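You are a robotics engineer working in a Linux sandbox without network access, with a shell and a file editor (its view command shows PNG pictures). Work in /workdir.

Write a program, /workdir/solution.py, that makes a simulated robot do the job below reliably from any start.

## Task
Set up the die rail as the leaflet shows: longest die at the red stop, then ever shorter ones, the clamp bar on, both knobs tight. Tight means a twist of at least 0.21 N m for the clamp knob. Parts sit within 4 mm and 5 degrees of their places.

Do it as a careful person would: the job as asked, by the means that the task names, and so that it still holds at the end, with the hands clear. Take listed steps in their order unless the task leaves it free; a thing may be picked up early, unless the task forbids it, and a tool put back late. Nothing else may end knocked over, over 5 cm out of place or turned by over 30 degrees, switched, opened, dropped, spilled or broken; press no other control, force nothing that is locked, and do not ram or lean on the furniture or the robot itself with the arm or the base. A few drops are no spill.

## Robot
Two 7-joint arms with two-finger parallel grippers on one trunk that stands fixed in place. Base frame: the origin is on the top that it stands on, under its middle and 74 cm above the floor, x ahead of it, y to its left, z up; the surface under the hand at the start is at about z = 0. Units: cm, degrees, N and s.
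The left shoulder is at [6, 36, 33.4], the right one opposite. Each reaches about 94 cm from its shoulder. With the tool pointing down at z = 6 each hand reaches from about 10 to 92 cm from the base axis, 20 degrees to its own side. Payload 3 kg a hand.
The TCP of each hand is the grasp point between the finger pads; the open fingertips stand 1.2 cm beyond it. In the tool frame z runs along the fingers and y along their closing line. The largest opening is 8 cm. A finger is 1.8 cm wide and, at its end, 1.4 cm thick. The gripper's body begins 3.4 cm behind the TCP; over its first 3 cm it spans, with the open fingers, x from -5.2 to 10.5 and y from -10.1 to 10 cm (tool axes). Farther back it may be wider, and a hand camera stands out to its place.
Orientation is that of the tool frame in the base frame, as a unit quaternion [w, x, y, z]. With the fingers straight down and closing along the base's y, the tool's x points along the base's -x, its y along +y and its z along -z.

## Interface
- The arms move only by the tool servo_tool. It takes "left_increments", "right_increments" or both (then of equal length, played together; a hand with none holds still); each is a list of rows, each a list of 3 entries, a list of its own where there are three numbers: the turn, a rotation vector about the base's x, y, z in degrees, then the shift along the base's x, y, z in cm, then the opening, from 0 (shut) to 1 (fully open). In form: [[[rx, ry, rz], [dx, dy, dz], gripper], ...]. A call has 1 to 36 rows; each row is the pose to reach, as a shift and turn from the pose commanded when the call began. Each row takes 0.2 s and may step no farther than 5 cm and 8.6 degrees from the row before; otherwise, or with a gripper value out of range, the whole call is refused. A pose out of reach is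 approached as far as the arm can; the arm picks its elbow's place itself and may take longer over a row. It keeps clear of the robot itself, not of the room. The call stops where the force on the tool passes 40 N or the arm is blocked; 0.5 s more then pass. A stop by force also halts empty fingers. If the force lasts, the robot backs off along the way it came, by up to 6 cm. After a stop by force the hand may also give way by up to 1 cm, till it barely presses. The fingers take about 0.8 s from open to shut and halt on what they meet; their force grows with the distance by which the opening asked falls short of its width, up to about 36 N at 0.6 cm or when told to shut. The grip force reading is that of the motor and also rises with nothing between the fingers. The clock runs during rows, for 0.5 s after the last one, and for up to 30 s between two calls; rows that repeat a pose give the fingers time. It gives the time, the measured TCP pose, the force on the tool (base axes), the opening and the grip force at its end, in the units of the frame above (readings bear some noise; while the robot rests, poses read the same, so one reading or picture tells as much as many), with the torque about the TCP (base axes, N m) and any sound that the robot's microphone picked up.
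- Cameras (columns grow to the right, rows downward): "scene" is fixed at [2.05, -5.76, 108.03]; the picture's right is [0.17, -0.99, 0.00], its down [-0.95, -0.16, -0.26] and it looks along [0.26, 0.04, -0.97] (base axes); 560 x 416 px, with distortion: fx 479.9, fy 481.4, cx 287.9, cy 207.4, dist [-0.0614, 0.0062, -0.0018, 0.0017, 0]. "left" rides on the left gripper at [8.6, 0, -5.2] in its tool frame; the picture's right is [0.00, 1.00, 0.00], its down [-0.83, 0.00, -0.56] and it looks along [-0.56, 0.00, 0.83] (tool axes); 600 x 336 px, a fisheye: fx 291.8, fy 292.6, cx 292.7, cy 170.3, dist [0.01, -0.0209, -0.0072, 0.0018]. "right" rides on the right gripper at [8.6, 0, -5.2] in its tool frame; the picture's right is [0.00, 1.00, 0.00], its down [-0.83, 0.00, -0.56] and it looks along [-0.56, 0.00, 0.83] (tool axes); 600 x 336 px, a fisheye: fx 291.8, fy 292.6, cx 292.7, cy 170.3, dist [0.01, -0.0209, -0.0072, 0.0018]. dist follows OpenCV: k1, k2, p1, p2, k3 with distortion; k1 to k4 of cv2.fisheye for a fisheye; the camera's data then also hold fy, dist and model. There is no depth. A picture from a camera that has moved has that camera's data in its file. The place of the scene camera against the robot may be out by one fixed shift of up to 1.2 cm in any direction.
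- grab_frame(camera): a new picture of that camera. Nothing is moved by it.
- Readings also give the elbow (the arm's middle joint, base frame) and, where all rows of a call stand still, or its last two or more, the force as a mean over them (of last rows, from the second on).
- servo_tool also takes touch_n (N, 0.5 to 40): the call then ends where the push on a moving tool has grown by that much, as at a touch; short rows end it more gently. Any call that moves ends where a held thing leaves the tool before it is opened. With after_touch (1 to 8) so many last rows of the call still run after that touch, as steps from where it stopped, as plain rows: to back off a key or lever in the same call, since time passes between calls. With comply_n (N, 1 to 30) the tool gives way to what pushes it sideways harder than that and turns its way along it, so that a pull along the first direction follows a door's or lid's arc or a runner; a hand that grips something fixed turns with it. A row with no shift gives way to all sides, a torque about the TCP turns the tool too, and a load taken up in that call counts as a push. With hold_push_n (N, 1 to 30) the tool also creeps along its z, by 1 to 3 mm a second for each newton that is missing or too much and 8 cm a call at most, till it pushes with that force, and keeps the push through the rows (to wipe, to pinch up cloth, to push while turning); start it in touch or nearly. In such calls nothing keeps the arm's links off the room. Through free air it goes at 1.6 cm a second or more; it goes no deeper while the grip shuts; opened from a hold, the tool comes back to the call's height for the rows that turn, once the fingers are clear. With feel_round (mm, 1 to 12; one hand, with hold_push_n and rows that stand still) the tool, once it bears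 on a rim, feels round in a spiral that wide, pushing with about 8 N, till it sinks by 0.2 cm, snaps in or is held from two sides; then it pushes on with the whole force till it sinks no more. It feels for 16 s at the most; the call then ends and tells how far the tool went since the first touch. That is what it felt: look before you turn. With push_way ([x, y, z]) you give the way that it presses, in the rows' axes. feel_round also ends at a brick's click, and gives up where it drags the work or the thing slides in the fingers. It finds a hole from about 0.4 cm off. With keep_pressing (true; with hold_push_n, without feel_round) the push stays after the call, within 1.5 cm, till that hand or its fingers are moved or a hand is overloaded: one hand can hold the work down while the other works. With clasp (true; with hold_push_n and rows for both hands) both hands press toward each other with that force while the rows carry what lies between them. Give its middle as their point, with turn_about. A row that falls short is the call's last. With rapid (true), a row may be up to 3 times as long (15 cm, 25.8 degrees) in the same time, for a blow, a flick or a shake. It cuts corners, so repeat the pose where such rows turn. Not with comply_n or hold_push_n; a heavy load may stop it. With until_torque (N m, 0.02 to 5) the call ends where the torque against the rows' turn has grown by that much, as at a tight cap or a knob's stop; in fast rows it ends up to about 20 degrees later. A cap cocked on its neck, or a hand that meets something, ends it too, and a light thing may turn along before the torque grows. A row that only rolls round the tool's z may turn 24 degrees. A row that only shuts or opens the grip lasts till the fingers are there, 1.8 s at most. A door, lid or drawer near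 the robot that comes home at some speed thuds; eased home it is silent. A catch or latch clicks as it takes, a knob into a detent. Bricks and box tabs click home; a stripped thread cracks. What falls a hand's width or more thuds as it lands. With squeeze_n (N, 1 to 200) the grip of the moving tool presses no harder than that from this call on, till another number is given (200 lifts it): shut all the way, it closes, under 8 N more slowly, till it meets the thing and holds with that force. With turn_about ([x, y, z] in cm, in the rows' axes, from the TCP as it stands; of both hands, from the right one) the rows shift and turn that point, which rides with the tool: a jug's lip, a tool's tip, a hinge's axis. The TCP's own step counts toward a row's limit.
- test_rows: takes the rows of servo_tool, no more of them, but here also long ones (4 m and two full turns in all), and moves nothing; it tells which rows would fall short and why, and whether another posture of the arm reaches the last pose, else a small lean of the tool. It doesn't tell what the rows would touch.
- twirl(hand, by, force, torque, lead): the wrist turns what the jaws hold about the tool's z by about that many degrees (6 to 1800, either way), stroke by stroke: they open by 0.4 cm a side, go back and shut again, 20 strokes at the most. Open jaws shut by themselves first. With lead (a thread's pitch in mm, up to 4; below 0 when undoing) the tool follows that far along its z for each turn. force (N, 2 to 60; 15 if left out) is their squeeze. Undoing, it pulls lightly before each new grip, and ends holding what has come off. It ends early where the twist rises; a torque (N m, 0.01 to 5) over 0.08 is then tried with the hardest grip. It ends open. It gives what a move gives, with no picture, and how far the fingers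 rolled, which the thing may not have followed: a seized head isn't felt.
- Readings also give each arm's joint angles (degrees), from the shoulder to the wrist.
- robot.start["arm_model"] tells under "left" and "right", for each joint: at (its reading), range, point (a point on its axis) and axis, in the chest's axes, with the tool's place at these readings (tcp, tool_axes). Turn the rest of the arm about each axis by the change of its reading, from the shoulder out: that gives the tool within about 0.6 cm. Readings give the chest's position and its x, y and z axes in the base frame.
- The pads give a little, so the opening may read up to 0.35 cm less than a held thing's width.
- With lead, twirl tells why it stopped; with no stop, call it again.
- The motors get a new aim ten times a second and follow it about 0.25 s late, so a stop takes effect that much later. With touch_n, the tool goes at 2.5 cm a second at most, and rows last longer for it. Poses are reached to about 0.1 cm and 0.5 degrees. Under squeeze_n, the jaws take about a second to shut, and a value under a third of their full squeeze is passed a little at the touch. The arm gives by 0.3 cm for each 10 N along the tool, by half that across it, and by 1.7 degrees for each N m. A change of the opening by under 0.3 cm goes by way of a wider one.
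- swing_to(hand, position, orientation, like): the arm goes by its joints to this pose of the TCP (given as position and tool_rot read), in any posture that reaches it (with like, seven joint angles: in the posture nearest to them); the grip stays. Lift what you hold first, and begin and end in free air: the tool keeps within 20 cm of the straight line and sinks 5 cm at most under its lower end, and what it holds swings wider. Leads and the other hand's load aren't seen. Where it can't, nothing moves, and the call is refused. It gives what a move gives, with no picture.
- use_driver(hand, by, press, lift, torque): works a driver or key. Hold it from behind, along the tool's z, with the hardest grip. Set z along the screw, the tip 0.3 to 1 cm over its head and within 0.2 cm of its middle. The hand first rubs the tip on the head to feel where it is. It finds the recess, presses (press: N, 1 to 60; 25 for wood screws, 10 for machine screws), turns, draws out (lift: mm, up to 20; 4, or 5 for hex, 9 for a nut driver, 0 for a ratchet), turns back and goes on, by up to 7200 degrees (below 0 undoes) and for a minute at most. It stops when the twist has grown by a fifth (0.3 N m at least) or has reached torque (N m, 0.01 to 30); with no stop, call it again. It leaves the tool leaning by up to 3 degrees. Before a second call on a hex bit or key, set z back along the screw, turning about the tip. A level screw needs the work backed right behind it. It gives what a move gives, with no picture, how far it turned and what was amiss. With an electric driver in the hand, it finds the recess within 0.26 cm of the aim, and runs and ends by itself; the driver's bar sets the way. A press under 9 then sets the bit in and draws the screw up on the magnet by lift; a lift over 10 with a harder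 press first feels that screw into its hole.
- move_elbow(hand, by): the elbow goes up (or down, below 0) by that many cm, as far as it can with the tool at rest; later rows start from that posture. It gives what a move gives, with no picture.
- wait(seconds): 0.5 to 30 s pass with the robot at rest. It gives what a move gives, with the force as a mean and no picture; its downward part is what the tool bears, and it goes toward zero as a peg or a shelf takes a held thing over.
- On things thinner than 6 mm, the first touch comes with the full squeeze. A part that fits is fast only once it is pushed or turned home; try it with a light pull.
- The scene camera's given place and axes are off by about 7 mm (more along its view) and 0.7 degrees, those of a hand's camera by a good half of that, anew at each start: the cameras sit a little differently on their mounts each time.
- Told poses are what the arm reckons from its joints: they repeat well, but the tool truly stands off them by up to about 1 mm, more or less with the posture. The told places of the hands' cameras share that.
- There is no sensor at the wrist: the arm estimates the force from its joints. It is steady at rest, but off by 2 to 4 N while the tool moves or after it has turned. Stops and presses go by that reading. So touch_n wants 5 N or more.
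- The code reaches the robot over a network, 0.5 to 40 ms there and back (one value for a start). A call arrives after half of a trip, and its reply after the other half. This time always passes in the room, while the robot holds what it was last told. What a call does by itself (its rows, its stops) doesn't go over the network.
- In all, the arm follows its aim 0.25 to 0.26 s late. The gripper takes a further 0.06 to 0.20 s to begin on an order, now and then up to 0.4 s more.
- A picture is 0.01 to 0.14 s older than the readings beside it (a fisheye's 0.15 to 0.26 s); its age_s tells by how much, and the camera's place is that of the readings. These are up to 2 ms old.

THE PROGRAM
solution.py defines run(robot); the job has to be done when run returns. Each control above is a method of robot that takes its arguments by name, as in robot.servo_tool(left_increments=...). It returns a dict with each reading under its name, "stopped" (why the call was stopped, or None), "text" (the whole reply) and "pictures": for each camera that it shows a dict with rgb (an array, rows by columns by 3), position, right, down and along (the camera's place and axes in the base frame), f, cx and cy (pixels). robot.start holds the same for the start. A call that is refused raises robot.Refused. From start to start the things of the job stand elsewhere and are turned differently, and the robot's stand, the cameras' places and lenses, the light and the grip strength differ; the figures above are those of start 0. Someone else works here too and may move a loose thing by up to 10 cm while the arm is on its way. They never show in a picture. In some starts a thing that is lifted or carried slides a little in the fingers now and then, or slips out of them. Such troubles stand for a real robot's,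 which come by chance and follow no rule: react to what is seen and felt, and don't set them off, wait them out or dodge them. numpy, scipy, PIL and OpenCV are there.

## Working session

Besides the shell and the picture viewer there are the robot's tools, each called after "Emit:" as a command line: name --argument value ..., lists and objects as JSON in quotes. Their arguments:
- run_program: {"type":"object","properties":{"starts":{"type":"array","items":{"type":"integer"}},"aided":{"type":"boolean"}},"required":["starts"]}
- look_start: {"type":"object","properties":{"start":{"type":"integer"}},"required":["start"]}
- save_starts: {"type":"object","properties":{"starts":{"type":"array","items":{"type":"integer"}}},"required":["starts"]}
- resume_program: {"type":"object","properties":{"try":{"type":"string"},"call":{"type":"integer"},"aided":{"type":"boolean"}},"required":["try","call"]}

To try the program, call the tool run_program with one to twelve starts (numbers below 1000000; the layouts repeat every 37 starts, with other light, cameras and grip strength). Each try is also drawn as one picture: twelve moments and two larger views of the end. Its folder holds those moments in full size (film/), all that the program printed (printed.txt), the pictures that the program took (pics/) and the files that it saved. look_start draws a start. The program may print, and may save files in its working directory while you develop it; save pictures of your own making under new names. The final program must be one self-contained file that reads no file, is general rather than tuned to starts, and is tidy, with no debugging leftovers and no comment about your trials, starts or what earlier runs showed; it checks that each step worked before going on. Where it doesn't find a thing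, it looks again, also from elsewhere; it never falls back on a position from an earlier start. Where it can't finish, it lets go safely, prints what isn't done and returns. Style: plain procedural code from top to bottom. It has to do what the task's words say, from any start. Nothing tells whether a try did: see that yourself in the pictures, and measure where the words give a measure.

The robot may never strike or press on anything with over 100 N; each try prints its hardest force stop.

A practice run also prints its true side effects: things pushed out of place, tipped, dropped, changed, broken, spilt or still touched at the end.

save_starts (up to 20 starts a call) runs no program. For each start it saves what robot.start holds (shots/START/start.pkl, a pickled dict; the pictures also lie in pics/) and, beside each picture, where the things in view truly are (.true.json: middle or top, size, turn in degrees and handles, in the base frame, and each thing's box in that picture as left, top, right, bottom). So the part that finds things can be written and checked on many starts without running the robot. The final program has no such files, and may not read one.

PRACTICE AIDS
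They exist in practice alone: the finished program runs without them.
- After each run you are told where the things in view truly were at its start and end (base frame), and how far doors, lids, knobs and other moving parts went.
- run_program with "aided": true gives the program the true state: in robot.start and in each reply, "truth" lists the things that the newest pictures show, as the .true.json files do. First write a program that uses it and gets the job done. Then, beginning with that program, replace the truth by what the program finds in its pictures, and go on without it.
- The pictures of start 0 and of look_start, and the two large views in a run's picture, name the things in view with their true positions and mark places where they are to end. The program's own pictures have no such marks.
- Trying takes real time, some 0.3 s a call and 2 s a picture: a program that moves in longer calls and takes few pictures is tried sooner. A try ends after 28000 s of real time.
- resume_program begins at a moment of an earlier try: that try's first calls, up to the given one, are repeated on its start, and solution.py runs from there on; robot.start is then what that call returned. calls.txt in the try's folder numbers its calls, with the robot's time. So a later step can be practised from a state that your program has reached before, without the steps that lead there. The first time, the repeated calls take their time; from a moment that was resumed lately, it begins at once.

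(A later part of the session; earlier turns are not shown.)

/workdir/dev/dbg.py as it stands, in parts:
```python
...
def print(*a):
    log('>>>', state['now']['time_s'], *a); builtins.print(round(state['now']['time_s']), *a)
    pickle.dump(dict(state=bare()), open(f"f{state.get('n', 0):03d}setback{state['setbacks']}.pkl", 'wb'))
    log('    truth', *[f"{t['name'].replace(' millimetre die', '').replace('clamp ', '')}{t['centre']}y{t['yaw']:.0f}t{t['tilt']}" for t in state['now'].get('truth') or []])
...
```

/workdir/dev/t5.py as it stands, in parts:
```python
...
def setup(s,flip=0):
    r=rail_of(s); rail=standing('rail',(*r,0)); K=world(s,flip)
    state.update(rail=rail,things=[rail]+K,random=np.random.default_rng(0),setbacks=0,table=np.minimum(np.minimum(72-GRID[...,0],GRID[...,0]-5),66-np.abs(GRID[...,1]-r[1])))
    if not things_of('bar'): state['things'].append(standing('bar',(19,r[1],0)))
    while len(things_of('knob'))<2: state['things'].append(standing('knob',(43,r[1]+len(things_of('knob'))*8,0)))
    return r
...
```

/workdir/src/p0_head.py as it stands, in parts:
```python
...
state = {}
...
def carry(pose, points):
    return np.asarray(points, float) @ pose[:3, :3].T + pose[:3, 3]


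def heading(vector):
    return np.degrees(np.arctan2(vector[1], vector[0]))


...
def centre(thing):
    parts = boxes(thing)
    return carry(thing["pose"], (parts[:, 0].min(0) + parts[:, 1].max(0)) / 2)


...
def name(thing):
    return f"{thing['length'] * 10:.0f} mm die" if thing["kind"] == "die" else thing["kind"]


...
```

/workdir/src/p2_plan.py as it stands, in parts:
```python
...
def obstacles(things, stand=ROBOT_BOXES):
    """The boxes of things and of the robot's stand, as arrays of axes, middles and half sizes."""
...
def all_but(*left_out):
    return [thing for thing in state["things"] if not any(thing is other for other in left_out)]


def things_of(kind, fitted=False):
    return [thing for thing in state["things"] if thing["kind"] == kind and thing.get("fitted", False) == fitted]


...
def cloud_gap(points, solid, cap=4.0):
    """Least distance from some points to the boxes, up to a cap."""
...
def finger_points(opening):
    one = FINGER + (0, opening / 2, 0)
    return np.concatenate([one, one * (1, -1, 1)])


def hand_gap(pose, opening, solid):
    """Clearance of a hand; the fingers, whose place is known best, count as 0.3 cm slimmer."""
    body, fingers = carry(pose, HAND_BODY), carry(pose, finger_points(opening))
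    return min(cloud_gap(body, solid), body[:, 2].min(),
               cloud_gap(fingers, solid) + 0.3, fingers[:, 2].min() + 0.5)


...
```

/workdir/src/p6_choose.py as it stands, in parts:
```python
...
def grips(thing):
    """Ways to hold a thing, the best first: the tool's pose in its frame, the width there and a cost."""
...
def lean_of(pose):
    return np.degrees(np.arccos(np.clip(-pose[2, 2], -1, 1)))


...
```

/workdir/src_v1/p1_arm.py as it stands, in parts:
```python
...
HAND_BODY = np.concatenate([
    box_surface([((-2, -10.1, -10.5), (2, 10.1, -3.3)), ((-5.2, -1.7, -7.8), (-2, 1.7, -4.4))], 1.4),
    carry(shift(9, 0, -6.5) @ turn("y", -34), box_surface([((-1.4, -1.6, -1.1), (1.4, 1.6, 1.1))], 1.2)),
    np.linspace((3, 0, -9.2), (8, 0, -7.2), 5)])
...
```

```bash
cd /workdir && cat src/p4_find.py src/p5_look.py
```

```text
# ---------------------------------------------------------------- finding things by their silhouettes

GRID = np.stack(np.meshgrid(np.arange(6, 72, 0.5), np.arange(-90, 90, 0.5), [0], indexing="ij"), -1)[:, :, 0]
RESTS = {"die": {"foot": np.eye(4), "side": turn("x", 102.3), "end": turn("y", 90)},
         "knob": {"foot": np.eye(4), "side": turn("y", 90), "head": turn("x", 180)},
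         "bar": {"foot": np.eye(4)}}


def votes(views, images, height):
    """For each spot of the table, at a height: the mean of the images there, and how many show it."""
    seen = np.array([sample(view, image, GRID + (0, 0, height)) for view, image in zip(views, images)])
    count = (~np.isnan(seen)).sum(0)
    return (np.nansum(seen, 0) / np.maximum(count, 1)).astype(np.float32), count


def peaks(score, least, apart, most):
    """The best spots of a map over the table."""
    score, found = score.copy(), []
    while len(found) < most and score.max() > least:
        found.append(GRID.reshape(-1, 3)[score.argmax()])
        score[norm(GRID - found[-1], axis=2) < apart] = -np.inf
    return found


def gains(views, images, corners):
    """For many trial shapes: the sum of the images within their silhouettes."""
    total = np.zeros(len(corners))
    for view, image in zip(views, images):
        pixels = project(view, corners)
        low = np.maximum(np.floor(pixels.min((0, 1, 2))).astype(int) - 1, 0)
        high = np.ceil(pixels.max((0, 1, 2))).astype(int) + 2
        patch = image[low[1]:max(high[1], 0), low[0]:max(high[0], 0)].astype(np.float32)
        if not patch.any():
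            continue
        zoom = 2 if patch.size < 12000 else 1
        patch = cv2.resize(patch, None, fx=zoom, fy=zoom) / zoom ** 2
        for i, trial in enumerate((pixels - low + 0.5) * zoom - 0.5):
            mask = paint(np.zeros(patch.shape, np.uint8), trial)
            total[i] += cv2.mean(patch, mask)[0] * cv2.countNonZero(mask)
    return total


def climb(views, images, build, starts, spread, tops=1, rounds=12):
    """Search for the values for which build(values) covers most of the images; returns it and that gain."""
    starts = np.array(starts, float)
    first = build(starts[0])
    long_parts = None if first["kind"] in ("die", "knob") else pieces(boxes(first)[:4], 9)

    def scores(trials):
        things = [build(values) for values in trials]
        return gains(views, images, np.array([
            carry(thing["pose"], box_corners(thing) if long_parts is None else long_parts) for thing in things]))

    results = []
    for values in starts[np.argsort(-scores(starts))[:tops]]:
        for size in np.geomspace(1, 0.08, rounds):
            steps = state["random"].normal(0, size, (7, len(values))) * spread
            trials = np.vstack([values, values + steps, values - steps])
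            score = scores(trials)
            values = trials[score.argmax()]
        results.append((score.max(), values))
    gain, values = max(results, key=lambda result: result[0])
    return build(values), gain


def filled(views, images, thing):
    """The mean of the images within the silhouette of a thing."""
    values = np.concatenate([image[silhouette(view, [thing]) & view["open"]] for view, image in zip(views, images)])
    return values.mean() if len(values) > 30 else -1


def standing(kind, values, height=0.0):
    return {"kind": kind, "pose": shift(*values[:2], height) @ turn("z", values[2])}


def resting(thing, rotation, x, y, floor=0.0):
    """A thing, turned so, with its middle over x and y and its lowest corner on a floor."""
    turned = {**thing, "pose": rotation}
    middle = centre(turned)
    return {**thing, "pose": shift(x - middle[0], y - middle[1], floor - lowest(turned)) @ rotation}


def resting_die(rest, values, floor=0.0):
    """A die in one of its ways to rest, from x, y, its turn and its length."""
    die = {"kind": "die", "length": float(np.clip(values[3], 1.3, 7.3))}
    return resting(die, turn("z", values[2]) @ RESTS["die"][rest], *values[:2], floor)


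def slotted_die(host, values):
    """A die in the slot of the rail or of a holder, from its place along it and its length."""
    height = SEAT_Z if host["kind"] == "rail" else 1.0
    return {"kind": "die", "length": float(np.clip(values[1], 1.3, 7.3)), "slot": True,
            "pose": host["pose"] @ shift(0, np.clip(values[0], -12, 12), height) @ turn("z", 90)}


def find_table(views):
    """For each spot of the grid: how far it lies within the table top."""
    solid, count = votes(views, [view["solid"] for view in views], 0)
    blue = grown(grown((solid < 0.3) & (count > 0), -2), 2)
    hull = cv2.convexHull(np.argwhere(blue)[:, ::-1].astype(np.int32))
    top = cv2.fillConvexPoly(np.zeros(blue.shape, np.uint8), hull, 1)
    return 0.5 * cv2.distanceTransform(np.pad(top, 1), cv2.DIST_L2, 5)[1:-1, 1:-1]


def on_table(points, margin):
    cells = np.clip(np.round((points[..., :2] - GRID[0, 0, :2]) / 0.5).astype(int), 0, np.array(GRID.shape[:2]) - 1)
    return state["table"][cells[..., 0], cells[..., 1]] > margin


def unexplained(view, things):
    """The pixels whose rays end on the table and meet none of the things."""
    rays, _ = pixel_rays(view)
    eye = camera_pose(view)[:3, 3]
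    ground = eye[:2] - rays[..., :2] * eye[2] / np.minimum(rays[..., 2:], -1e-3)
    free = view["open"] & on_table(ground, 1.2) & ~grown(silhouette(view, things), 1)
    for thing in things:
        if thing["kind"] == "leaflet":
            prop = carry(thing["pose"] @ turn("y", -LEAFLET_LEAN), pieces([((4, -22, 0), (21, 22, 7)),
                                                                           ((11, -22, 0), (21, 22, 26))], 9))
            free &= ~outline(view, prop) & ~grown(silhouette(view, [thing]), 5)
    return free


def find_rail(views):
    images = [np.where(view["open"], 2 * view["solid"] * (1 - view["yellow"]) - 1, 0) for view in views]
    red, _ = votes(views, [view["red"] for view in views], STOP_TOP - 0.2)
    best = (None, 0)
    for spot in peaks(cv2.blur(red, (3, 3)), 0.25, 3, 5):
        starts = [(*(spot[:2] - spin(2, angle)[:2, :2] @ (0.7, 13.5)), angle) for angle in range(-40, 41, 8)]
        found = climb(views, images, lambda values: standing("rail", values), starts, (0.5, 0.7, 3), rounds=8)
        stop = carry(found[0]["pose"], (0.7, 13.5, 0))
        if found[1] > best[1] and norm(stop - spot) < 2 and filled(views, images, found[0]) > 0.6:
            best = found
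    return best[0]


def find_leaflet(views, known):
    def build(values):
        leaflet = standing("leaflet", values)
        return {**leaflet, "pose": leaflet["pose"] @ turn("y", LEAFLET_LEAN)}

    images = [np.where(view["open"] & ~silhouette(view, known),
                       np.where(view["light"] > 1.1, view["solid"], 0.3 * view["solid"]) * 2 - 1, 0) for view in views]
    starts = [(x, y, 0) for x in range(44, 66, 5) for y in range(-45, 46, 9)]
    leaflet, _ = climb(views, images, build, starts, (2, 3, 6), rounds=16)
    return [leaflet] if filled(views, images, leaflet) > 0.2 else []


def find_bar(views, known):
    """The bar, flat on the table as a rule; after a setback it may lie on other things, and askew."""
    def moved(thing, values):
        return {**thing, "pose": thing["pose"] @ nudge(values)}

    mirrors = [thing for thing in known if thing["kind"] in ("die", "leaflet")]
    images = [view["open"] * np.where(silhouette(view, mirrors), 0.3, 1) * (2 * view["yellow"] - 1) for view in views]
    options = []
    for height in (0, 1.5, 3, 4.5, 5.6, SEAT_Z + DIE_HEIGHT) if state["setbacks"] else (0,):
        yellow, count = votes(views, images, height + BAR_THICKNESS)
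        _, labels, sizes, _ = cv2.connectedComponentsWithStats(((yellow > 0.1) & (count > 0)).astype(np.uint8))
        if len(sizes) > 1 and sizes[1:, 4].max() > 60:
            spots = GRID[labels == 1 + sizes[1:, 4].argmax()][:, :2]
            start = (*spots.mean(0), heading(np.linalg.eigh(np.cov(spots.T))[1][:, 0]))
            options.append(climb(views, images, lambda values: standing("bar", values, height), [start], (0.4, 1.5, 1)))
    if not options:
        return []
    bar, gain = max(options, key=lambda option: option[1])
    if state["setbacks"]:
        askew, more = climb(views, images, lambda values: moved(bar, values), [np.zeros(6)], (0.4, 1, 0.6, 3, 15, 1), 1, 25)
        askew, _ = fit_edges(views, askew, moved, (0.5, 0.5, 0.5, 2, 10, 1), (4, 3, 2, 2), known)
        if lowest(bar) > 0.1 or (more > 1.03 * gain and centre(askew)[2] > 0.9):
            bar = askew
    return [bar] if filled(views, images, bar) > 0.3 else []


def find_upright_knobs(views, known):
    free = [view["open"] & ~grown(silhouette(view, known), 1) for view in views]
    red, _ = votes(views, [np.where(mask, view["red"], np.nan) for view, mask in zip(views, free)], KNOB_HEIGHT)
    knobs = [fit_edges(views, standing("knob", (*spot[:2], 0)), slid, (1, 1, 0.01), (3, 2, 2), known)[0]
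             for spot in peaks(cv2.blur(red, (3, 3)), 0.45, 2.5, 3)]
    return [knob for knob in knobs if agreement(nearest_views(views, centre(knob), 4), knob, known) > 0.4]


def find_fallen_knob(views, known):
    """A knob on its side or on its head, by its dark outline."""
    images = [np.where(unexplained(view, known), view["solid"] * np.where(view["light"] < 1, 2, 1.2) - 1, 0)
              for view in views]
    dark, count = votes(views, images, 1.3)
    best = (None, 0)
    for spot in peaks(np.where(state["table"] > 0, cv2.blur(dark * count, (3, 3)), 0), 0.8, 3, 3):
        near = nearest_views(views, spot, 6)
        near_images = [image for other in near for view, image in zip(views, images) if view is other]
        for rest in RESTS["knob"].values():
            def build(values):
                return resting({"kind": "knob"}, turn("z", values[2]) @ rest, *values[:2])

            found = climb(near, near_images, build, [(*spot[:2], yaw) for yaw in range(0, 360, 20)], (0.6, 0.6, 15), 3)
            if found[1] > best[1] and filled(near, near_images, found[0]) > 0.4:
                best = found
    return [best[0]] if best[0] else []


def find_holders(views, known):
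    holders = []
    while len(holders) < 3:
        images = [np.where(unexplained(view, known + holders),
                           view["solid"] * np.where(view["light"] < 0.8, 2, 1.3) - 1, np.nan) for view in views]
        dark, _ = votes(views, images, 2)
        images = [np.nan_to_num(image) for image in images]
        spots = peaks(cv2.blur(dark, (9, 9)), 0.2, 6, 3)
        starts = [(*(spot[:2] + spin(2, angle)[:2, 1] * along), angle)
                  for spot in spots for angle in range(-90, 90, 12) for along in (-6, 0, 6)]
        if not starts:
            break
        holder, _ = climb(views, images, lambda values: standing("holder", values), starts, (1, 2, 5), 2, 14)
        if filled(views, images, holder) < 0.45:
            break
        holders.append(fit_edges(views, holder, slid, (0.3, 0.3, 1), (2, 2), known)[0])
    return holders


def die_evidence(view, known):
    """Per pixel: how much better a die explains it than what is known so far."""
    image = np.where(unexplained(view, known), 1.3 * view["solid"] - 0.3, 0)
    rest = grown(silhouette(view, [thing for thing in known if thing["kind"] != "holder"]), 1)
    for holder in [thing for thing in known if thing["kind"] == "holder"]:
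        mask = grown(silhouette(view, [holder]), -1) & view["open"] & ~rest
        if mask.sum() > 100:
            lighter = view["light"] / np.percentile(view["light"][mask], 55)
            image[mask] = np.clip((lighter[mask] - 1.3) * 2.5, -0.2, 1)
    return image - 0.5 * view["bare"] - 0.5 * cv2.erode(view["bare"], np.ones((3, 3)))


def nearest_views(views, point, count):
    seeing = [view for view in views if not np.isnan(sample(view, view["solid"], point))]
    return sorted(seeing, key=lambda view: norm(camera_pose(view)[:3, 3] - point))[:count]


def find_dies(views, known, most):
    """Dies on the table and in slots, the plainest first; their lengths are as measured."""
    dies, searched = [], {}
    while len(dies) < most:
        for view in views:
            view["evidence"] = die_evidence(view, known + dies)
        maps = [votes(views, [view["evidence"] for view in views], height) for height in (0.8, 1.7, 3, 4.4, 5.6)]
        score = np.max([cv2.blur(mean * count, (2, 2)) for mean, count in maps], 0)
        for spot in peaks(np.where(state["table"] > 0, score, 0), 1.2, 3.5, most + 3 - len(dies)):
            if not any(norm(spot - old) < 2 for old in searched):
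                searched[tuple(spot)] = die_at(nearest_views(views, spot + (0, 0, 3), 7), spot, known + dies)
        options = [found for found in searched.values() if found]
        if not options:
            break
        dies.append(max(options, key=lambda found: found[1])[0])
        searched = {spot: found for spot, found in searched.items() if norm(spot - centre(dies[-1])) > 9}
    for die in dies:
        others = around(die, known + dies)
        die.update(fit_die_edges(nearest_views(views, centre(die), 6), die, others, (3, 2, 2, 2)))
    return dies


def around(thing, things):
    """The others that stand near enough to hide some of a thing."""
    return [other for other in things
            if other is not thing and box_gaps(centre(thing), obstacles([other], [])).min() < 12]


def fit_die_edges(views, die, others, searches=(3, 2, 2)):
    return fit_edges(views, die, slid, (0.3, 0.3, 0.3 if "slot" in die else 10, 0.3), searches, others)[0]


def die_at(views, spot, known):
    """The die that best explains the pictures about a spot, and how well; None if there is none."""
    if len(views) < 2:
        return None
    weights = [min(norm(camera_pose(view)[:3, 3] - spot) / 40, 1) ** 2 for view in views]
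    images = [view["evidence"] * weight for view, weight in zip(views, weights)]
    options = []
    for rest, sizes in itertools.product(RESTS["die"], ((1.6, 2.2, 3), (4, 5.5, 7))):
        starts = [(*(spot[:2] + spin(2, angle)[:2, :2] @ off), angle, length)
                  for length in sizes for off in ((0, 0), (0, 1), (0, -1), (length / 4, 0), (-length / 4, 0))
                  for angle in range(0, 180 if rest == "foot" else 360, 30)]
        options.append(climb(views, images, lambda values: resting_die(rest, values), starts, (0.7, 0.7, 14, 0.6)))
    solid = obstacles(known)
    options = [(die, gain) for die, gain in options
               if cloud_gap(carry(die["pose"], box_surface(boxes(die), 1)), solid) > -0.4]
    for host in [thing for thing in known if thing["kind"] in ("holder", "rail")]:
        across, along, _ = carry(inv(host["pose"]), spot)
        if abs(across) < 3 and abs(along) < 14:
            starts = [(along + off, length) for off in range(-3, 4) for length in DIE_LENGTHS]
            options.append(climb(views, images, lambda values: slotted_die(host, values), starts, (0.5, 0.5), 2))
    least = max([150] + [0.6 * gain for _, gain in options])
    best = (0, None)
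    for rough in [die for die, gain in options if gain > least]:
        others = around(rough, known)
        turns = range(0, 180, 20) if upright(rough) and rough["length"] < 4.5 else (0, 12, -12, 180)
        for angle in [0] if "slot" in rough else turns:
            die = fit_die_edges(views[:5], slid(rough, (0, 0, angle)), others)
            edged = agreement(views[:5], die, others)
            gain = gains(views, images, carry(die["pose"], box_corners(die))[None])[0]
            if edged > 0.25 and gain > least:
                best = max(best, (edged ** 2 * np.sqrt(gain), die), key=lambda option: option[0])
    return best[::-1] if best[1] else None


# ---------------------------------------------------------------- looking

SURVEY = ((20, 0, 12), (42, 17, -10), (22, 34, 10), (42, 51, -10), (22, 64, 10))


def viewpoint(point, distance, yaw, lean):
    """The tool's pose when its camera looks at a point; at a lean of -34 the fingers point straight down."""
    return shift(*point) @ turn("z", yaw) @ turn("y", lean) @ shift(z=distance) @ DOWN @ inv(CAMERA)


def views_from(hands, poses):
    """A picture from the handiest of some poses, in a list that is empty if none can be reached."""
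    solid = obstacles(state["things"])
    options = [(*best_posture(hand, [pose], solid), hand) for pose in poses for hand in hands
               if hand_gap(pose, state["grip"][hand], solid) > 3.5]
    for posture, _, hand in sorted(options, key=lambda option: option[1])[:3]:
        if posture is not None:
            try:
                park(OTHER[hand])
                swing(hand, posture)
            except Setback:
                continue
            return [take_view(hand)]
    return []


def survey():
    """Pictures of the whole table; after a setback they are taken from other places."""
    views = []
    for hand, side in (("left", 1), ("right", -1)):
        for x, y, lean in SURVEY:
            dx, dy = state["random"].uniform(-5, 5, 2) * min(state["setbacks"], 1)
            views += views_from([hand], [shift(x + dx, y * side + dy, 42) @ turn("y", -lean) @ DOWN @ inv(CAMERA)])
    if len(views) < 6:
        raise Setback("the arms can't get to look over the table")
    return views


def measure_rail(views):
    """Find the rail and calibrate both cameras on it; returns the added pictures."""
    rail = find_rail(views)
    if rail is None:
        raise Setback("the rail is not to be seen")
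    rail, _ = calibrate(views, rail, [])
    state["things"] = [rail] + find_leaflet(views, [rail])
    close = []
    for hand, side in (("right", -1), ("left", 1)):
        point = carry(rail["pose"], (-1, 12 * side, RAIL_TOP))
        for yaw, lean, distance in ((90, -34, 19), (0, 0, 21), (-90, -34, 19)):
            close += views_from([hand], [viewpoint(point, distance + min(state["setbacks"], 5), yaw, lean)])
    rail, error = calibrate(views + close, rail, [])
    if error > 0.6 or len(close) < 4:
        raise Setback("the pictures of the rail do not agree")
    state["things"][0] = state["rail"] = rail
    return close


def still_there(die, views):
    """Whether a loose die is where it was last known; its place is corrected."""
    near, others = nearest_views(views, centre(die), 5), around(die, state["things"])
    die.update(fit_edges(near, die, slid, (0.3, 0.3, 3), (3, 2, 2), others)[0])
    note("there", die, die, agreement(near, die, others), near[:1])
    return agreement(near, die, others) > 0.36


def resize(die, length):
    die.update(slid(die, (0, 0, 0, length - die["length"])), length=length)


def take_stock():
    """Look over the table and find everything that is not yet fitted."""
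    views = survey()
    state["table"] = find_table(views)
    if not state["rail"]:
        views += measure_rail(views)
    known = [state["rail"]] + find_leaflet(views, [state["rail"]])
    known += [thing for thing in state["things"] if thing.get("fitted")]
    known += [die for die in things_of("die") if still_there(die, views)]
    if not things_of("bar", True):
        known += find_bar(views, known)
    knobs = 2 - len(things_of("knob", True))
    loose_knobs = find_upright_knobs(views, known)[:knobs]
    known += loose_knobs
    state["things"] = known = known + find_holders(views, known)

    lengths = [length for length in DIE_LENGTHS if length not in [thing.get("length") for thing in known]]
    for holder in things_of("holder") if lengths else []:
        views += views_from(HANDS, [viewpoint(centre(holder), 33, heading(holder["pose"][:, 0]) + yaw, -50)
                                    for yaw in (0, 20, -20, 180, 160, 200)])
    dies = sorted(find_dies(views, known, len(lengths)), key=lambda die: -die["length"])
    if len(dies) < len(lengths) or any(abs(die["length"] - length) > 0.5 for die, length in zip(dies, lengths)):
        note("stock", dies)
        raise Setback("not all dies are to be seen")
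    for die, length in zip(dies, lengths):
        resize(die, length)
    known += dies
    for _ in range(knobs - len(loose_knobs)):
        known += find_fallen_knob(views, known)
    note("stock", [])
    if len(things_of("knob")) < knobs or not things_of("bar") + things_of("bar", True):
        raise Setback("the bar or a knob is not to be seen")


def locate(thing, view):
    """Correct the place of a thing that rests from a close picture."""
    others = around(thing, state["things"])
    steps = np.arange(-1, 1.01, 0.1)
    offsets = lattice(steps, steps * (2.5 if thing["kind"] == "bar" else 1), [0])
    turns = (0, 4, -4, 8, -8, 12, -12) if thing["kind"] == "die" else (0,)
    rough = best_offset(view, [slid(thing, (0, 0, angle)) for angle in turns], offsets, others)
    fits = [fit_edges([view], start, slid, (1, 1, 10), (6, 4, 3, 2, 2), others)[0] for start in (thing, rough)]
    merit, found = max([(agreement([view], fit, others), fit) for fit in fits], key=lambda option: option[0])
    note("locate", thing, found, merit, [view])
    if merit < 0.38:
        raise Setback(f"the {name(thing)} is not where it was")
    thing["pose"] = found["pose"]


def check_length(die, view):
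    """Measure a die in a close picture; if it was taken for another, the two change their roles."""
    others = around(die, state["things"])
    measured = fit_edges([view], die, slid, (1, 1, 10, 1), (8, 6, 4, 3, 2, 2), others)[0]["length"]
    meant, twin = die["length"], min(things_of("die"), key=lambda other: abs(other["length"] - measured))
    note("length", meant, round(measured, 2))
    if twin is not die and abs(twin["length"] - measured) < 0.17:
        resize(die, twin["length"])
        resize(twin, meant)
        raise Setback(f"the die taken for the {name(twin)} is the {name(die)}")


def check_hold(hand, view, may_pivot=True):
    """Correct how the held thing sits in the fingers; returns whether it could be made out."""
    def moved(thing, values):
        return {**thing, "pose": view["tool"] @ nudge(values) @ inv(view["tool"]) @ thing["pose"]}

    thing = state["held"][hand]
    meant = {**thing, "pose": view["tool"] @ thing["in_hand"]}
    spread = (0.06, 0.05, 0.06, 0.3, 1 if may_pivot else 0.1, 0.1)
    found, _ = fit_edges([view], meant, moved, spread, (10, 6, 4, 3, 2, 2))
    merits = [agreement([view], found, [])]
    if may_pivot:
        offsets = lattice(np.arange(-1, 1.01, 0.08), [0], np.arange(-0.8, 1.6, 0.08)) @ view["tool"][:3, :3].T
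        trials = [moved(meant, (0, 0, 0, 0, tilt, 0)) for tilt in sorted(range(-30, 31, 3), key=abs)]
        other, _ = fit_edges([view], best_offset(view, trials, offsets, []), moved, spread, (4, 3, 2, 2))
        merits.append(agreement([view], other, []))
        if merits[1] > merits[0] + 0.04:
            found = other
    note("hold", meant, found, merits, [view])
    if max(merits) > 0.3:
        thing["in_hand"] = inv(view["tool"]) @ found["pose"]
    return max(merits) > 0.3


def rail_seen(view):
    """The pose of the rail as this picture shows it, which includes the arm's own error here."""
    rail, held = state["rail"], state["held"][view["hand"]]
    others = all_but(rail, held) + ([{**held, "pose": view["tool"] @ held["in_hand"]}] if held else [])
    found, share = fit_edges([view], rail, slid, (0.1, 0.1, 0.02), (4, 3, 2, 2), others, 26)
    note("rail", rail, found, share, [view])
    return found["pose"] if share > 0.3 else rail["pose"]


def sits(thing, view, tolerance=0.4):
    """Whether a picture shows a thing at its place on the rail."""
    def moved(thing, values):
        return {**thing, "pose": shift(*values) @ thing["pose"]}

    meant = {**thing, "pose": rail_seen(view) @ inv(state["rail"]["pose"]) @ thing["pose"]}
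    found, _ = fit_edges([view], meant, moved, (0.05, 0.1, 0.1), (6, 4, 3, 2, 2), all_but(thing))
    merit = agreement([view], found, all_but(thing))
    note("seated", meant, found, merit, [view])
    return merit > 0.25 and norm(centre(found) - centre(meant)) < tolerance
```

```bash
cd /workdir && cat dev/dbg.py dev/t5.py dev/t12.py dev/ed.py dev/res.py dev/t4.py dev/t9.py dev/mont.py; ls shots | head -50 | tr '\n' ' '; ls runs
```

```text
# ---- development aids
import pickle, time, json, builtins
LOG = open('log.txt', 'w')
def log(*a): builtins.print(*a, file=LOG, flush=True)
_order = order
def order(control, **a):
    t = time.time()
    try:
        r = _order(control, **a)
    except Setback as e:
        log('   !!', e, {k: np.round(v, 1).tolist() for k, v in a.items() if k in ('position', 'like')}); raise
    if state.get('verbose', True) and control not in ('grab_frame', 'test_rows'):
        hs = [h for h in HANDS if h + '_increments' in a or a.get('hand') == h]
        n = state['now']
        log('   .', control, round(n['time_s'], 1), {k: v for k, v in a.items() if 'incre' not in k and k not in ('position', 'orientation', 'like', 'hand', 'turn_about')} or '',
              *[f"{h[0]} {n[h+'_position']} F{n[h+'_force']} M{n[h+'_moment']} w{n[h+'_gripper_width']} J{np.round(n[h+'_joint angles']).astype(int).tolist()}" for h in hs], (r or '')[:60].replace('the force on the tool changed','TOUCH') if control != 'twirl' else r,
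              *[l[:150] for l in n['text'].split('\n') if not l.startswith(('stopped', 'strokes', 'left', 'right', 'chest', 'time_s', 'truth', 'pictures'))])
    return r
def snap(hand, tag=''):
    order('grab_frame', camera=hand)
    state['n'] = state.get('n', 0) + 1
    p = dict(state['now']['pictures'][hand]); p['rgb'] = cv2.imencode('.png', p['rgb'])[1]
    pickle.dump(dict(pic=p, hand=hand, now={k: v for k, v in state['now'].items() if k != 'pictures'}), open(f"s{state['n']:03d}{tag}.pkl", 'wb'))
_take_view = take_view
def take_view(hand):
    before = pose_of(hand); _order('wait', seconds=0.5); d = inv(before) @ pose_of(hand)
    snap(hand)
    v = read_picture(hand, state['now']['pictures'][hand]); v['n'] = state['n']
    return v
def bare():
    return {k: v for k, v in state.items() if k not in ('robot', 'now')}
def note(tag, *a):
    if tag in ('locate', 'hold', 'rail', 'seated', 'there'):
        thing, found, share, views = a
        d = found['pose'] @ inv(thing['pose']); c = centre(found)
        dc = c - centre(thing); rv = rotation_vector(d)
        if tag == 'hold': dc = dc @ views[0]['tool'][:3, :3]; rv = rv @ views[0]['tool'][:3, :3]
        T = [t for t in state['now'].get('truth') or [] if t['name'].endswith(thing['kind'])]
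        tt = min(T, key=lambda t: norm(c - t['centre'])) if T else None
        log(tag, f"s{views[0]['n'] if views else 0}", name(thing), 'moved', dc.round(2), rv.round(1), 'merit', np.round(share, 2), 'at', c.round(2), round(heading(found['pose'][:, 0]), 1),
            *(['| err', (c - tt['centre']).round(2), tt['yaw'], tt['tilt']] if tt else []))
        if views and tag not in ('rail', 'there'): pickle.dump(dict(tag=tag, thing=thing, found=found, state=bare(), views=[v['n'] for v in views]), open(f"f{views[0]['n']:03d}{tag}.pkl", 'wb'))
    elif tag == 'plan':
        th, pick, put, last = a; g = pick['grip']
        log('PLAN', name(th), pick['hand'], 'w', g['width'], 'open', pick['opening'], 'at', g['pose'][:3, 3].round(1), 'lean', round(lean_of(pick['place'] @ g['pose'])), round(lean_of(put['place'] @ g['pose'])), 'costs', round(pick['cost'], 1), round(put['cost'], 1), 'goal' if last else put['place'][:2, 3].round())
    elif tag == 'stock':
        pickle.dump(dict(state=bare()), open(f"f{state['n']:03d}stock.pkl", 'wb'))
        log('STOCK', {h: m.round(2).tolist() for h, m in state['mount'].items()})
        for t in state['things'] + a[0]: log('  ', name(t), round(t['pose'][2, 2], 2), t.get('slot', ''), centre(t).round(2), round(heading(t['pose'][:, 0]), 1), t.get('fitted', ''))
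    else: log(tag.upper(), *a)
def print(*a):
    log('>>>', state['now']['time_s'], *a); builtins.print(round(state['now']['time_s']), *a)
    pickle.dump(dict(state=bare()), open(f"f{state.get('n', 0):03d}setback{state['setbacks']}.pkl", 'wb'))
    log('    truth', *[f"{t['name'].replace(' millimetre die', '').replace('clamp ', '')}{t['centre']}y{t['yaw']:.0f}t{t['tilt']}" for t in state['now'].get('truth') or []])
_run = run
def run(robot):
    import traceback
    t = time.time()
    try: _run(robot)
    except Exception: log(traceback.format_exc()); builtins.print(traceback.format_exc()[-600:])
    log('real', round(time.time() - t), 'cpu', round(time.process_time()), 'robot', state['now']['time_s'])
from common import *
import tab
exec(parts('p0_head.py','p1_arm.py','p2_plan.py','p3_see.py','p4_find.py','p5_look.py','p6_choose.py','p7_carry.py','p8_job.py'))
def world(s,flip=0):
    K=[]
    for t in tab.things(s):
        n=t['name']; c=t['centre']; kind=n.split()[-1]
        if kind=='die':
            L=LEN[n.replace(' millimetre die','')]
            if t['tilt']==0: d=resting_die('foot',(c[0],c[1],t['yaw'],L),c[2]-2.6)
            elif t['tilt']>95: d=resting_die('side',(c[0],c[1],t['yaw']+flip-(90 if L==5 else 0),L))
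            else: d=resting_die('end',(c[0],c[1],t['yaw']+flip,L))
            K.append(d)
        elif kind=='leaflet':
            P=shift(c[0],c[1])@turn('z',t['yaw']+90)@shift(-9.7); K.append(dict(kind=kind,pose=P@turn('y',30)))
        elif kind=='knob': K.append(standing(kind,(c[0],c[1],t['yaw'])))
        else: K.append(standing(kind,(c[0],c[1],t['yaw']+90)))
    return K
RAIL={5:-20,19:-20,26:-20,29:-20,35:20}
def rail_of(s):
    P=pickle.load(open(f'/workdir/shots/{s}/start.pkl','rb'))['pictures']['scene']; im=P['rgb'].astype(float)
    red=((im[...,0]-im[...,1])/(im[...,0]+im[...,1]+12)>0.35).astype(np.uint8)
    n,lab,st,ce=cv2.connectedComponentsWithStats(red); out=[]
    for (u,v),a in zip(ce[1:],st[1:,4]):
        r=np.array(P['right'])*(u-P['cx'])/P['f']+np.array(P['down'])*(v-P['cy'])/P['f']+P['along']; p=P['position']+r*(4.3-P['position'][2])/r[2]
        if a>15 and 20<p[0]<37.5: out.append(p[:2]-(0.7,13.5))
    p=max(out,key=lambda p:p[1]); return (29 if p[0]<31 else 34, round(p[1]))
def desc(p): 
    g=p['grip']; T=p['place']@g['pose']
    return f"{p['hand'][0]} w{g['width']} at{g['pose'][:3,3].round(1).tolist()} lean{lean_of(T):.0f} c{p['cost']:.1f}"
out=[]
def note(tag,*a):
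    if tag=='plan':
        th,pick,put,last=a
        if not last or pick['cost']+put['cost']+pick['grip']['cost']>9: out.append(f"{name(th)}@{centre(th)[:2].round().tolist()}: {desc(pick)} -> {'goal' if last else put['place'][:2,3].round().tolist()} lean{lean_of(put['place']@put['grip']['pose']):.0f} c{put['cost']:.1f}")
def pick_up(t,p): pass
def put_down(t,p): t['pose']=p['place']
def fit_die(d):
    try: put_down(d,fetch(d,die_goal(d['length'])))
    except Setback as e: out.append(f'FAIL {e} {centre(d).round()}'); d['pose']=die_goal(d['length'])['places'][0]
    d['fitted']=True
def check_row(): pass
def fit_bar(b):
    try: fetch(b,bar_goal())
    except Setback as e: out.append(f'FAIL {e} {centre(b).round()}')
    b.update(pose=state['rail']['pose']@shift(STUD_X,0,RIB_TOP),fitted=True)
def start_knob(k,side):
    try: fetch(k,knob_goal(side))
    except Setback as e: out.append(f'FAIL {e} {centre(k).round()}')
    k.update(pose=knob_goal(side)['places'][0],fitted=True,side=side,tight=True)
def setup(s,flip=0):
    r=rail_of(s); rail=standing('rail',(*r,0)); K=world(s,flip)
    state.update(rail=rail,things=[rail]+K,random=np.random.default_rng(0),setbacks=0,table=np.minimum(np.minimum(72-GRID[...,0],GRID[...,0]-5),66-np.abs(GRID[...,1]-r[1])))
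    if not things_of('bar'): state['things'].append(standing('bar',(19,r[1],0)))
    while len(things_of('knob'))<2: state['things'].append(standing('knob',(43,r[1]+len(things_of('knob'))*8,0)))
    return r
if __name__=='__main__':
  for s in eval(sys.argv[1]):
    r=setup(s,int(sys.argv[2]) if len(sys.argv)>2 else 0); t0=time.time(); out.clear(); work()
    print(s,r,f'{time.time()-t0:.0f}s'); [print('    ',o) for o in out]; sys.stdout.flush()
from t5 import *
import t5
for s in (26,5):
    setup(s); print(s,[(name(t),centre(t).round().tolist(),round(heading(t['pose'][:,0]))) for t in state['things'] if t['kind']!='die' or t['length']==1.5])
    for d in things_of('die'):
        if d['length']>1.5: d.update(pose=die_goal(d['length'])['places'][0],fitted=True)
    d=things_of('die')[0]; g=die_goal(1.5); solid=obstacles(all_but(d)); n=0
    for grip in [x for x in grips(d) if x['width']==1.6 and lean_of(x['pose'])<31]:
        for pl in g['places']:
            pose=pl@grip['pose']; gap=min(hand_gap(pose,2.6,solid),hand_gap(pose,1.6,solid))
            if gap>0.55 and n<8: n+=1; print('  ',grip['pose'][:3,3].round(1),round(lean_of(pose)),round(gap,2),[(len(postures(h,pose)),round(best_posture(h,[shift(z=9.2)@pose,pose],solid)[1],1)) for h in HANDS])
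for s in (18,3):
    setup(s); b=things_of('bar')[0]; solid=obstacles(all_but(b)); P=pick_ups(b,grips(b),solid,8); print(s,centre(b),[desc(p) for p in P[:3]],[x[:2].tolist() for x in free_spots(b,all_but(b))[:25]])
    print([(name(t),centre(t).round().tolist()) for t in state['things']])
def sub(p,a,b):
    p='/workdir/src/'+p; s=open(p).read(); assert s.count(a)==1,(p,a,s.count(a)); open(p,'w').write(s.replace(a,b))
def cut(p,a,b,new):
    p='/workdir/src/'+p; s=open(p).read(); i=s.index(a); j=s.index(b,i) if b else len(s); open(p,'w').write(s[:i]+new+s[j:])
# usage: res.py state.pkl body.py  -> builds solution.py that resumes with that state
import sys,pickle,base64,zlib,subprocess
f=pickle.load(open(sys.argv[1],'rb')); st=f['state'] if 'state' in f else f
blob=base64.b64encode(zlib.compress(pickle.dumps(st))).decode()
open('/tmp/extra.py','w').write(f'''
import base64,zlib
def _run(robot):
    state.update(pickle.loads(zlib.decompress(base64.b64decode("{blob}"))))
    state.update(robot=robot, now=robot.start, n=100)
    body()
'''+open(sys.argv[2]).read())
subprocess.run(['/workdir/build.sh','/tmp/extra.py'])
from common import *
import tab
exec(parts('p0_head.py','p1_arm.py','p2_plan.py','p3_see.py','p4_find.py','p5_look.py','p6_choose.py'))
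def note(*a): pass
import os
PA,PB,PC=eval(os.environ.get("P","0.4,1,1.5"))
def views_of(ss):
    V=[]
    for s in ss: state['now']=s['now']; V.append(read_picture(s['hand'],s['pic']))
    return V
def overlay(view,things,sc=1.5):
    im=cv2.resize(np.where(view['open'][...,None],view['rgb'],view['rgb']*.5).astype(np.uint8),None,fx=sc,fy=sc)
    for t in things:
        m=cv2.resize(silhouette(view,[t]).astype(np.uint8),None,fx=sc,fy=sc); cv2.drawContours(im,cv2.findContours(m,cv2.RETR_EXTERNAL,1)[0],-1,(0,255,0),1)
    return im[::-1,::-1,::-1]
def load(d):
    ss=snaps('../runs/'+d); n=min(len(ss),16+2); ss=ss[:10] if d<'009' else ss[:n]
    T=truth(ss[:10]) or tab.things(int(d.split('start')[1].split('_')[0])%37)
    state.update(mount={h:np.zeros(6) for h in HANDS},calibrated=False,random=np.random.default_rng(0),setbacks=0)
    V=views_of(ss[:16]); state['table']=find_table(V[:10])
    rail=find_rail(V[:10]); rail,err=calibrate(V[:10],rail,[]); rail,err=calibrate(V,rail,[]); state['calibrated']=True
    return V+views_of(ss[16:]),T,rail,err
if __name__=='__main__':
  for d in sys.argv[1:]:
    t0=time.time(); V,T,rail,err=load(d); t2=time.time()
    K=[rail]; K.append(find_leaflet(V[:10],K)); K.append(find_bar(V[:16],K)); K+=find_knobs(V[:16],K); K+=find_holders(V[:16],K); t3=time.time()
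    K+=find_dies(V,K,7); E=[]; out=[]
    for k in K[2:]:
        c=centre(k); tt=min([t for t in T if t['name'].endswith(k['kind'])],key=lambda t:norm(c-t['centre'])); e=c-tt['centre']; E.append(e)
        dl=k['length']-LEN[tt['name'].replace(' millimetre die','')] if k['kind']=='die' else 0
        dy=wrap(heading(k['pose'][:,0])-tt['yaw']+(90 if k['kind'] in('bar','holder') else 0),60 if k['kind']=='knob' else 90 if k.get('rest') in('side','end') else 180) if k.get('rest')!='end' else 0
        bad=norm(e[:2])>0.25 or abs(e[2])>0.2 or abs(dl)>0.15 or abs(dy)>3
        if bad: out.append(f"   {k['kind']} {k.get('rest','')} {k.get('slot','')} L{k.get('length',0):.2f} {e.round(2)} dyaw {dy:.1f} | {tt['name'][:12]} t{tt['tilt']}")
    print(d,'rail',rail['pose'][:2,3].round(2),round(err,2),'n',[sum(k['kind']==n for k in K) for n in('die','knob','holder')],'bias',np.median(E,0)[:2].round(2),'t',np.diff([t0,t2,t3,time.time()]).round()); [print(o) for o in out]
    cv2.imwrite('v.png',np.vstack([np.hstack([overlay(V[i],K) for i in r]) for r in ((1,2),(6,8))]))
from t4 import *
import t8
def view_of(d,n,st=None):
    s=pickle.load(open(glob.glob(f'../runs/{d}/s{n:03d}*.pkl')[0],'rb')); s['pic']['rgb']=cv2.imdecode(s['pic']['rgb'],1)
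    state['now']=s['now']; return read_picture(s['hand'],s['pic'])
def note_of(d,n,tag):
    f=pickle.load(open(f'../runs/{d}/f{n:03d}{tag}.pkl','rb')); state.update(f['state']); return f,view_of(d,n)
if __name__=='__main__':
    f,v=note_of(sys.argv[1],int(sys.argv[2]),sys.argv[3]); sc=float(sys.argv[4]) if len(sys.argv)>4 else 6
    a=t8.draw(v,[],sc,crop=centre(f['found'])); b=t8.draw(v,[f['found']],sc,crop=centre(f['found']))
    cv2.imwrite('v.png',np.hstack([a,b]))
import cv2,numpy as np,glob,sys
def mont(fs,out='/workdir/dev/v.png',cols=2,sc=1.5,flip=True):
    ims=[]
    for f in fs:
        im=cv2.imread(f)
        if flip and 'scene' not in f: im=im[::-1,::-1]
        im=cv2.resize(im,(int(600*sc),int(336*sc)),interpolation=cv2.INTER_CUBIC)
        cv2.putText(im,f.split('/')[-1],(5,20),0,.6,(0,255,255),2); ims.append(im)
    while len(ims)%cols: ims.append(ims[0]*0)
    cv2.imwrite(out,np.vstack([np.hstack(ims[i:i+cols]) for i in range(0,len(ims),cols)]))
if __name__=='__main__':
    d=sys.argv[1]; fs=[f for f in sorted(glob.glob(d+'/pics/*.png')) if not f.split('/')[-1].startswith('000')]
    idx=eval(sys.argv[2]); cols=int(sys.argv[3]) if len(sys.argv)>3 else 2
    mont([fs[i] for i in idx if i<len(fs)],cols=cols,sc=3/cols)
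0 1 10 11 12 13 14 15 16 17 18 19 2 20 21 22 23 24 25 26 27 28 29 3 30 31 32 33 34 35 36 4 5 6 7 8 9 002_start1
004_start0
005_start0
006_start0
007_start0
008_start17
008_start22
008_start25
008_start29
008_start32
008_start33
009_start21
010_start0
010_start13
010_start15
010_start17
010_start2
010_start20
010_start22
010_start26
010_start32
010_start33
010_start35
010_start9
011_start21
012_start21
012_start7
013_start21
014_start21
015_start21
016_start21
```

```bash
cd /workdir/dev && cat common.py tab.py && cat > t13.py <<'E'
from t5 import *
for s in (18,3,23,2):
    r=setup(s); b=things_of('bar')[0]; solid=obstacles(all_but(b))
    print(s,r,centre(b).round(1),round(heading(b['pose'][:,0]),1),[(name(t),centre(t).round().tolist()) for t in state['things'] if t['kind'] in('die','knob','holder')])
    for g in grips(b)[:10]:
        pose=b['pose']@g['pose']
        print('   ',g['pose'][:3,3].round(1),round(lean_of(pose)),[round(hand_gap(pose,o,solid),2) for o in (5.6,4.3,3)], round(cloud_gap(carry(pose,HAND_BODY),solid),2), round(cloud_gap(carry(pose,finger_points(4.3)),solid),2))
E
python3 t13.py
```

```text
import pickle,glob,json,sys,time
def parts(*names): return ''.join(open('/workdir/src/'+n).read() for n in names)
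def snaps(d):
    import cv2
    out=[]
    for f in sorted(glob.glob(d+'/s[0-9]*.pkl')):
        s=pickle.load(open(f,'rb')); s['pic']['rgb']=cv2.imdecode(s['pic']['rgb'],1); s['file']=f; out.append(s)
    return out
LEN={'seventy':7,'fifty':5,'forty':4,'thirty':3,'twenty five':2.5,'twenty':2,'fifteen':1.5}
def truth(ss):
    out={}
    for s in ss:
        for t in s['now'].get('truth',[]) or []:
            t=t if isinstance(t,dict) else None
            if t: out[(t['name'],tuple(t['centre']))]=t
    return list(out.values())
import json,sys
short={'seventy':'70','fifty':'50','forty':'40','thirty':'30','twenty five':'25','twenty':'20','fifteen':'15'}
def things(s):
    out={}
    for c in ('scene','left','right'):
        for t in json.load(open(f'/workdir/shots/{s}/pics/000_{c}.true.json'))['things']:
            out[(t['name'],tuple(t['centre']))]=t
    return list(out.values())
if __name__=='__main__':
  for s in range(37):
    L=[]
    for t in things(s):
        n=t['name'].replace(' millimetre die','')
        n=short.get(n,n.split()[-1][:4])
        c=t['centre']
        L.append(f"{n}({c[0]:.0f},{c[1]:.0f},{c[2]:.1f}|{t['yaw']:.0f}"+(f"/t{t['tilt']}" if t['tilt'] else '')+")")
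    print(s,' '.join(L))
18 (34, -1) [25.4  7.5  0.5] 0.0 [('70 mm die', [18.0, 24.0, 3.0]), ('50 mm die', [43.0, -16.0, 3.0]), ('40 mm die', [26.0, 33.0, 3.0]), ('30 mm die', [47.0, -41.0, 3.0]), ('25 mm die', [27.0, -14.0, 3.0]), ('20 mm die', [27.0, 55.0, 3.0]), ('15 mm die', [25.0, -29.0, 3.0]), ('knob', [41.0, 7.0, 1.0]), ('knob', [46.0, -4.0, 1.0]), ('holder', [35.0, 34.0, 1.0]), ('holder', [35.0, -34.0, 1.0])]
    [-0.  -0.   1.4] 0 [np.float64(-0.35), np.float64(0.2), np.float64(0.35)] 0.9 -0.1
    [-0.   0.   1.4] 0 [np.float64(-0.35), np.float64(0.2), np.float64(0.35)] 0.9 -0.1
    [-0.  -0.1  1.5] 10 [np.float64(-0.35), np.float64(0.13), np.float64(0.35)] 0.64 -0.17
    [-0.   0.1  1.5] 10 [np.float64(-0.35), np.float64(0.13), np.float64(0.35)] 0.64 -0.17
    [0.  0.1 1.5] 10 [np.float64(-0.35), np.float64(0.13), np.float64(0.35)] 0.64 -0.17
    [ 0.  -0.1  1.5] 10 [np.float64(-0.35), np.float64(0.13), np.float64(0.35)] 0.64 -0.17
    [-0.  -1.5  1.4] 0 [np.float64(-0.35), np.float64(0.2), np.float64(0.35)] 0.9 -0.1
    [-0.  -1.5  1.4] 0 [np.float64(-0.35), np.float64(0.2), np.float64(0.35)] 0.9 -0.1
    [-0.   1.5  1.4] 0 [np.float64(-0.35), np.float64(0.2), np.float64(0.35)] 0.74 -0.1
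    [-0.   1.5  1.4] 0 [np.float64(-0.35), np.float64(0.2), np.float64(0.35)] 0.74 -0.1
3 (34, 2) [26.  -4.1  0.5] 0.0 [('70 mm die', [43.0, 23.0, 3.0]), ('50 mm die', [44.0, -28.0, 3.0]), ('40 mm die', [16.0, 11.0, 3.0]), ('30 mm die', [22.0, -31.0, 3.0]), ('25 mm die', [50.0, -14.0, 3.0]), ('20 mm die', [26.0, 32.0, 3.0]), ('15 mm die', [53.0, -39.0, 3.0]), ('knob', [50.0, 9.0, 1.0]), ('knob', [43.0, -7.0, 1.0]), ('holder', [35.0, -34.0, 1.0]), ('holder', [35.0, 34.0, 1.0])]
    [-0.  -0.   1.4] 0 [np.float64(-0.7), np.float64(-0.3), np.float64(0.2)] 0.9 -0.6
    [-0.   0.   1.4] 0 [np.float64(-0.7), np.float64(-0.3), np.float64(0.2)] 0.9 -0.6
    [-0.  -0.1  1.5] 10 [np.float64(-0.74), np.float64(-0.3), np.float64(0.13)] 0.64 -0.6
    [-0.   0.1  1.5] 10 [np.float64(-0.74), np.float64(-0.3), np.float64(0.13)] 0.64 -0.6
    [0.  0.1 1.5] 10 [np.float64(-0.74), np.float64(-0.3), np.float64(0.13)] 0.64 -0.6
    [ 0.  -0.1  1.5] 10 [np.float64(-0.74), np.float64(-0.3), np.float64(0.13)] 0.64 -0.6
    [-0.  -1.5  1.4] 0 [np.float64(-0.7), np.float64(-0.3), np.float64(0.2)] 0.9 -0.6
    [-0.  -1.5  1.4] 0 [np.float64(-0.7), np.float64(-0.3), np.float64(0.2)] 0.9 -0.6
    [-0.   1.5  1.4] 0 [np.float64(-0.7), np.float64(-0.3), np.float64(0.2)] 0.9 -0.6
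    [-0.   1.5  1.4] 0 [np.float64(-0.7), np.float64(-0.3), np.float64(0.2)] 0.9 -0.6
23 (34, 0) [26.1  1.2  0.5] 1.0 [('70 mm die', [17.0, 17.0, 3.0]), ('50 mm die', [52.0, -29.0, 3.0]), ('40 mm die', [51.0, 30.0, 1.0]), ('30 mm die', [47.0, -37.0, 3.0]), ('25 mm die', [25.0, -23.0, 3.0]), ('20 mm die', [19.0, 38.0, 3.0]), ('15 mm die', [28.0, -35.0, 3.0]), ('knob', [48.0, -2.0, 1.0]), ('knob', [48.0, -10.0, 1.0]), ('holder', [42.0, 32.0, 1.0]), ('holder', [35.0, -34.0, 1.0])]
    [-0.  -0.   1.4] 0 [np.float64(-0.7), np.float64(-0.42), np.float64(0.2)] 0.9 -0.72
    [-0.   0.   1.4] 0 [np.float64(-0.7), np.float64(-0.42), np.float64(0.2)] 0.9 -0.72
    [-0.  -0.1  1.5] 10 [np.float64(-0.74), np.float64(-0.42), np.float64(0.13)] 0.65 -0.72
    [-0.   0.1  1.5] 10 [np.float64(-0.74), np.float64(-0.41), np.float64(0.13)] 0.64 -0.71
    [0.  0.1 1.5] 10 [np.float64(-0.74), np.float64(-0.41), np.float64(0.13)] 0.64 -0.71
    [ 0.  -0.1  1.5] 10 [np.float64(-0.74), np.float64(-0.42), np.float64(0.13)] 0.65 -0.72
    [-0.  -1.5  1.4] 0 [np.float64(-0.7), np.float64(-0.44), np.float64(0.2)] 0.9 -0.74
    [-0.  -1.5  1.4] 0 [np.float64(-0.7), np.float64(-0.44), np.float64(0.2)] 0.9 -0.74
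    [-0.   1.5  1.4] 0 [np.float64(-0.7), np.float64(-0.39), np.float64(0.2)] 0.9 -0.69
    [-0.   1.5  1.4] 0 [np.float64(-0.7), np.float64(-0.39), np.float64(0.2)] 0.9 -0.69
2 (34, -1) [23.2 -4.7  0.5] -1.0 [('70 mm die', [32.0, 39.0, 4.0]), ('50 mm die', [43.0, -26.0, 1.0]), ('40 mm die', [39.0, 20.0, 3.0]), ('30 mm die', [41.0, -37.0, 3.0]), ('25 mm die', [28.0, -23.0, 3.0]), ('20 mm die', [45.0, 43.0, 3.0]), ('15 mm die', [25.0, -35.0, 3.0]), ('knob', [46.0, 3.0, 1.0]), ('knob', [42.0, -16.0, 1.0]), ('holder', [32.0, 38.0, 1.0]), ('holder', [35.0, -34.0, 1.0])]
    [-0.  -0.   1.4] 0 [np.float64(0.7), np.float64(0.7), np.float64(0.7)] 0.9 1.58
    [-0.   0.   1.4] 0 [np.float64(0.7), np.float64(0.7), np.float64(0.7)] 0.9 1.58
    [-0.  -0.1  1.5] 10 [np.float64(0.64), np.float64(0.64), np.float64(0.64)] 0.64 1.6
    [-0.   0.1  1.5] 10 [np.float64(0.64), np.float64(0.64), np.float64(0.64)] 0.64 1.58
    [0.  0.1 1.5] 10 [np.float64(0.64), np.float64(0.64), np.float64(0.64)] 0.64 1.58
    [ 0.  -0.1  1.5] 10 [np.float64(0.64), np.float64(0.64), np.float64(0.64)] 0.64 1.6
    [-0.  -1.5  1.4] 0 [np.float64(0.7), np.float64(0.7), np.float64(0.7)] 0.9 1.61
    [-0.  -1.5  1.4] 0 [np.float64(0.7), np.float64(0.7), np.float64(0.7)] 0.9 1.61
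    [-0.   1.5  1.4] 0 [np.float64(0.7), np.float64(0.7), np.float64(0.7)] 0.9 1.56
    [-0.   1.5  1.4] 0 [np.float64(0.7), np.float64(0.7), np.float64(0.7)] 0.9 1.56
```

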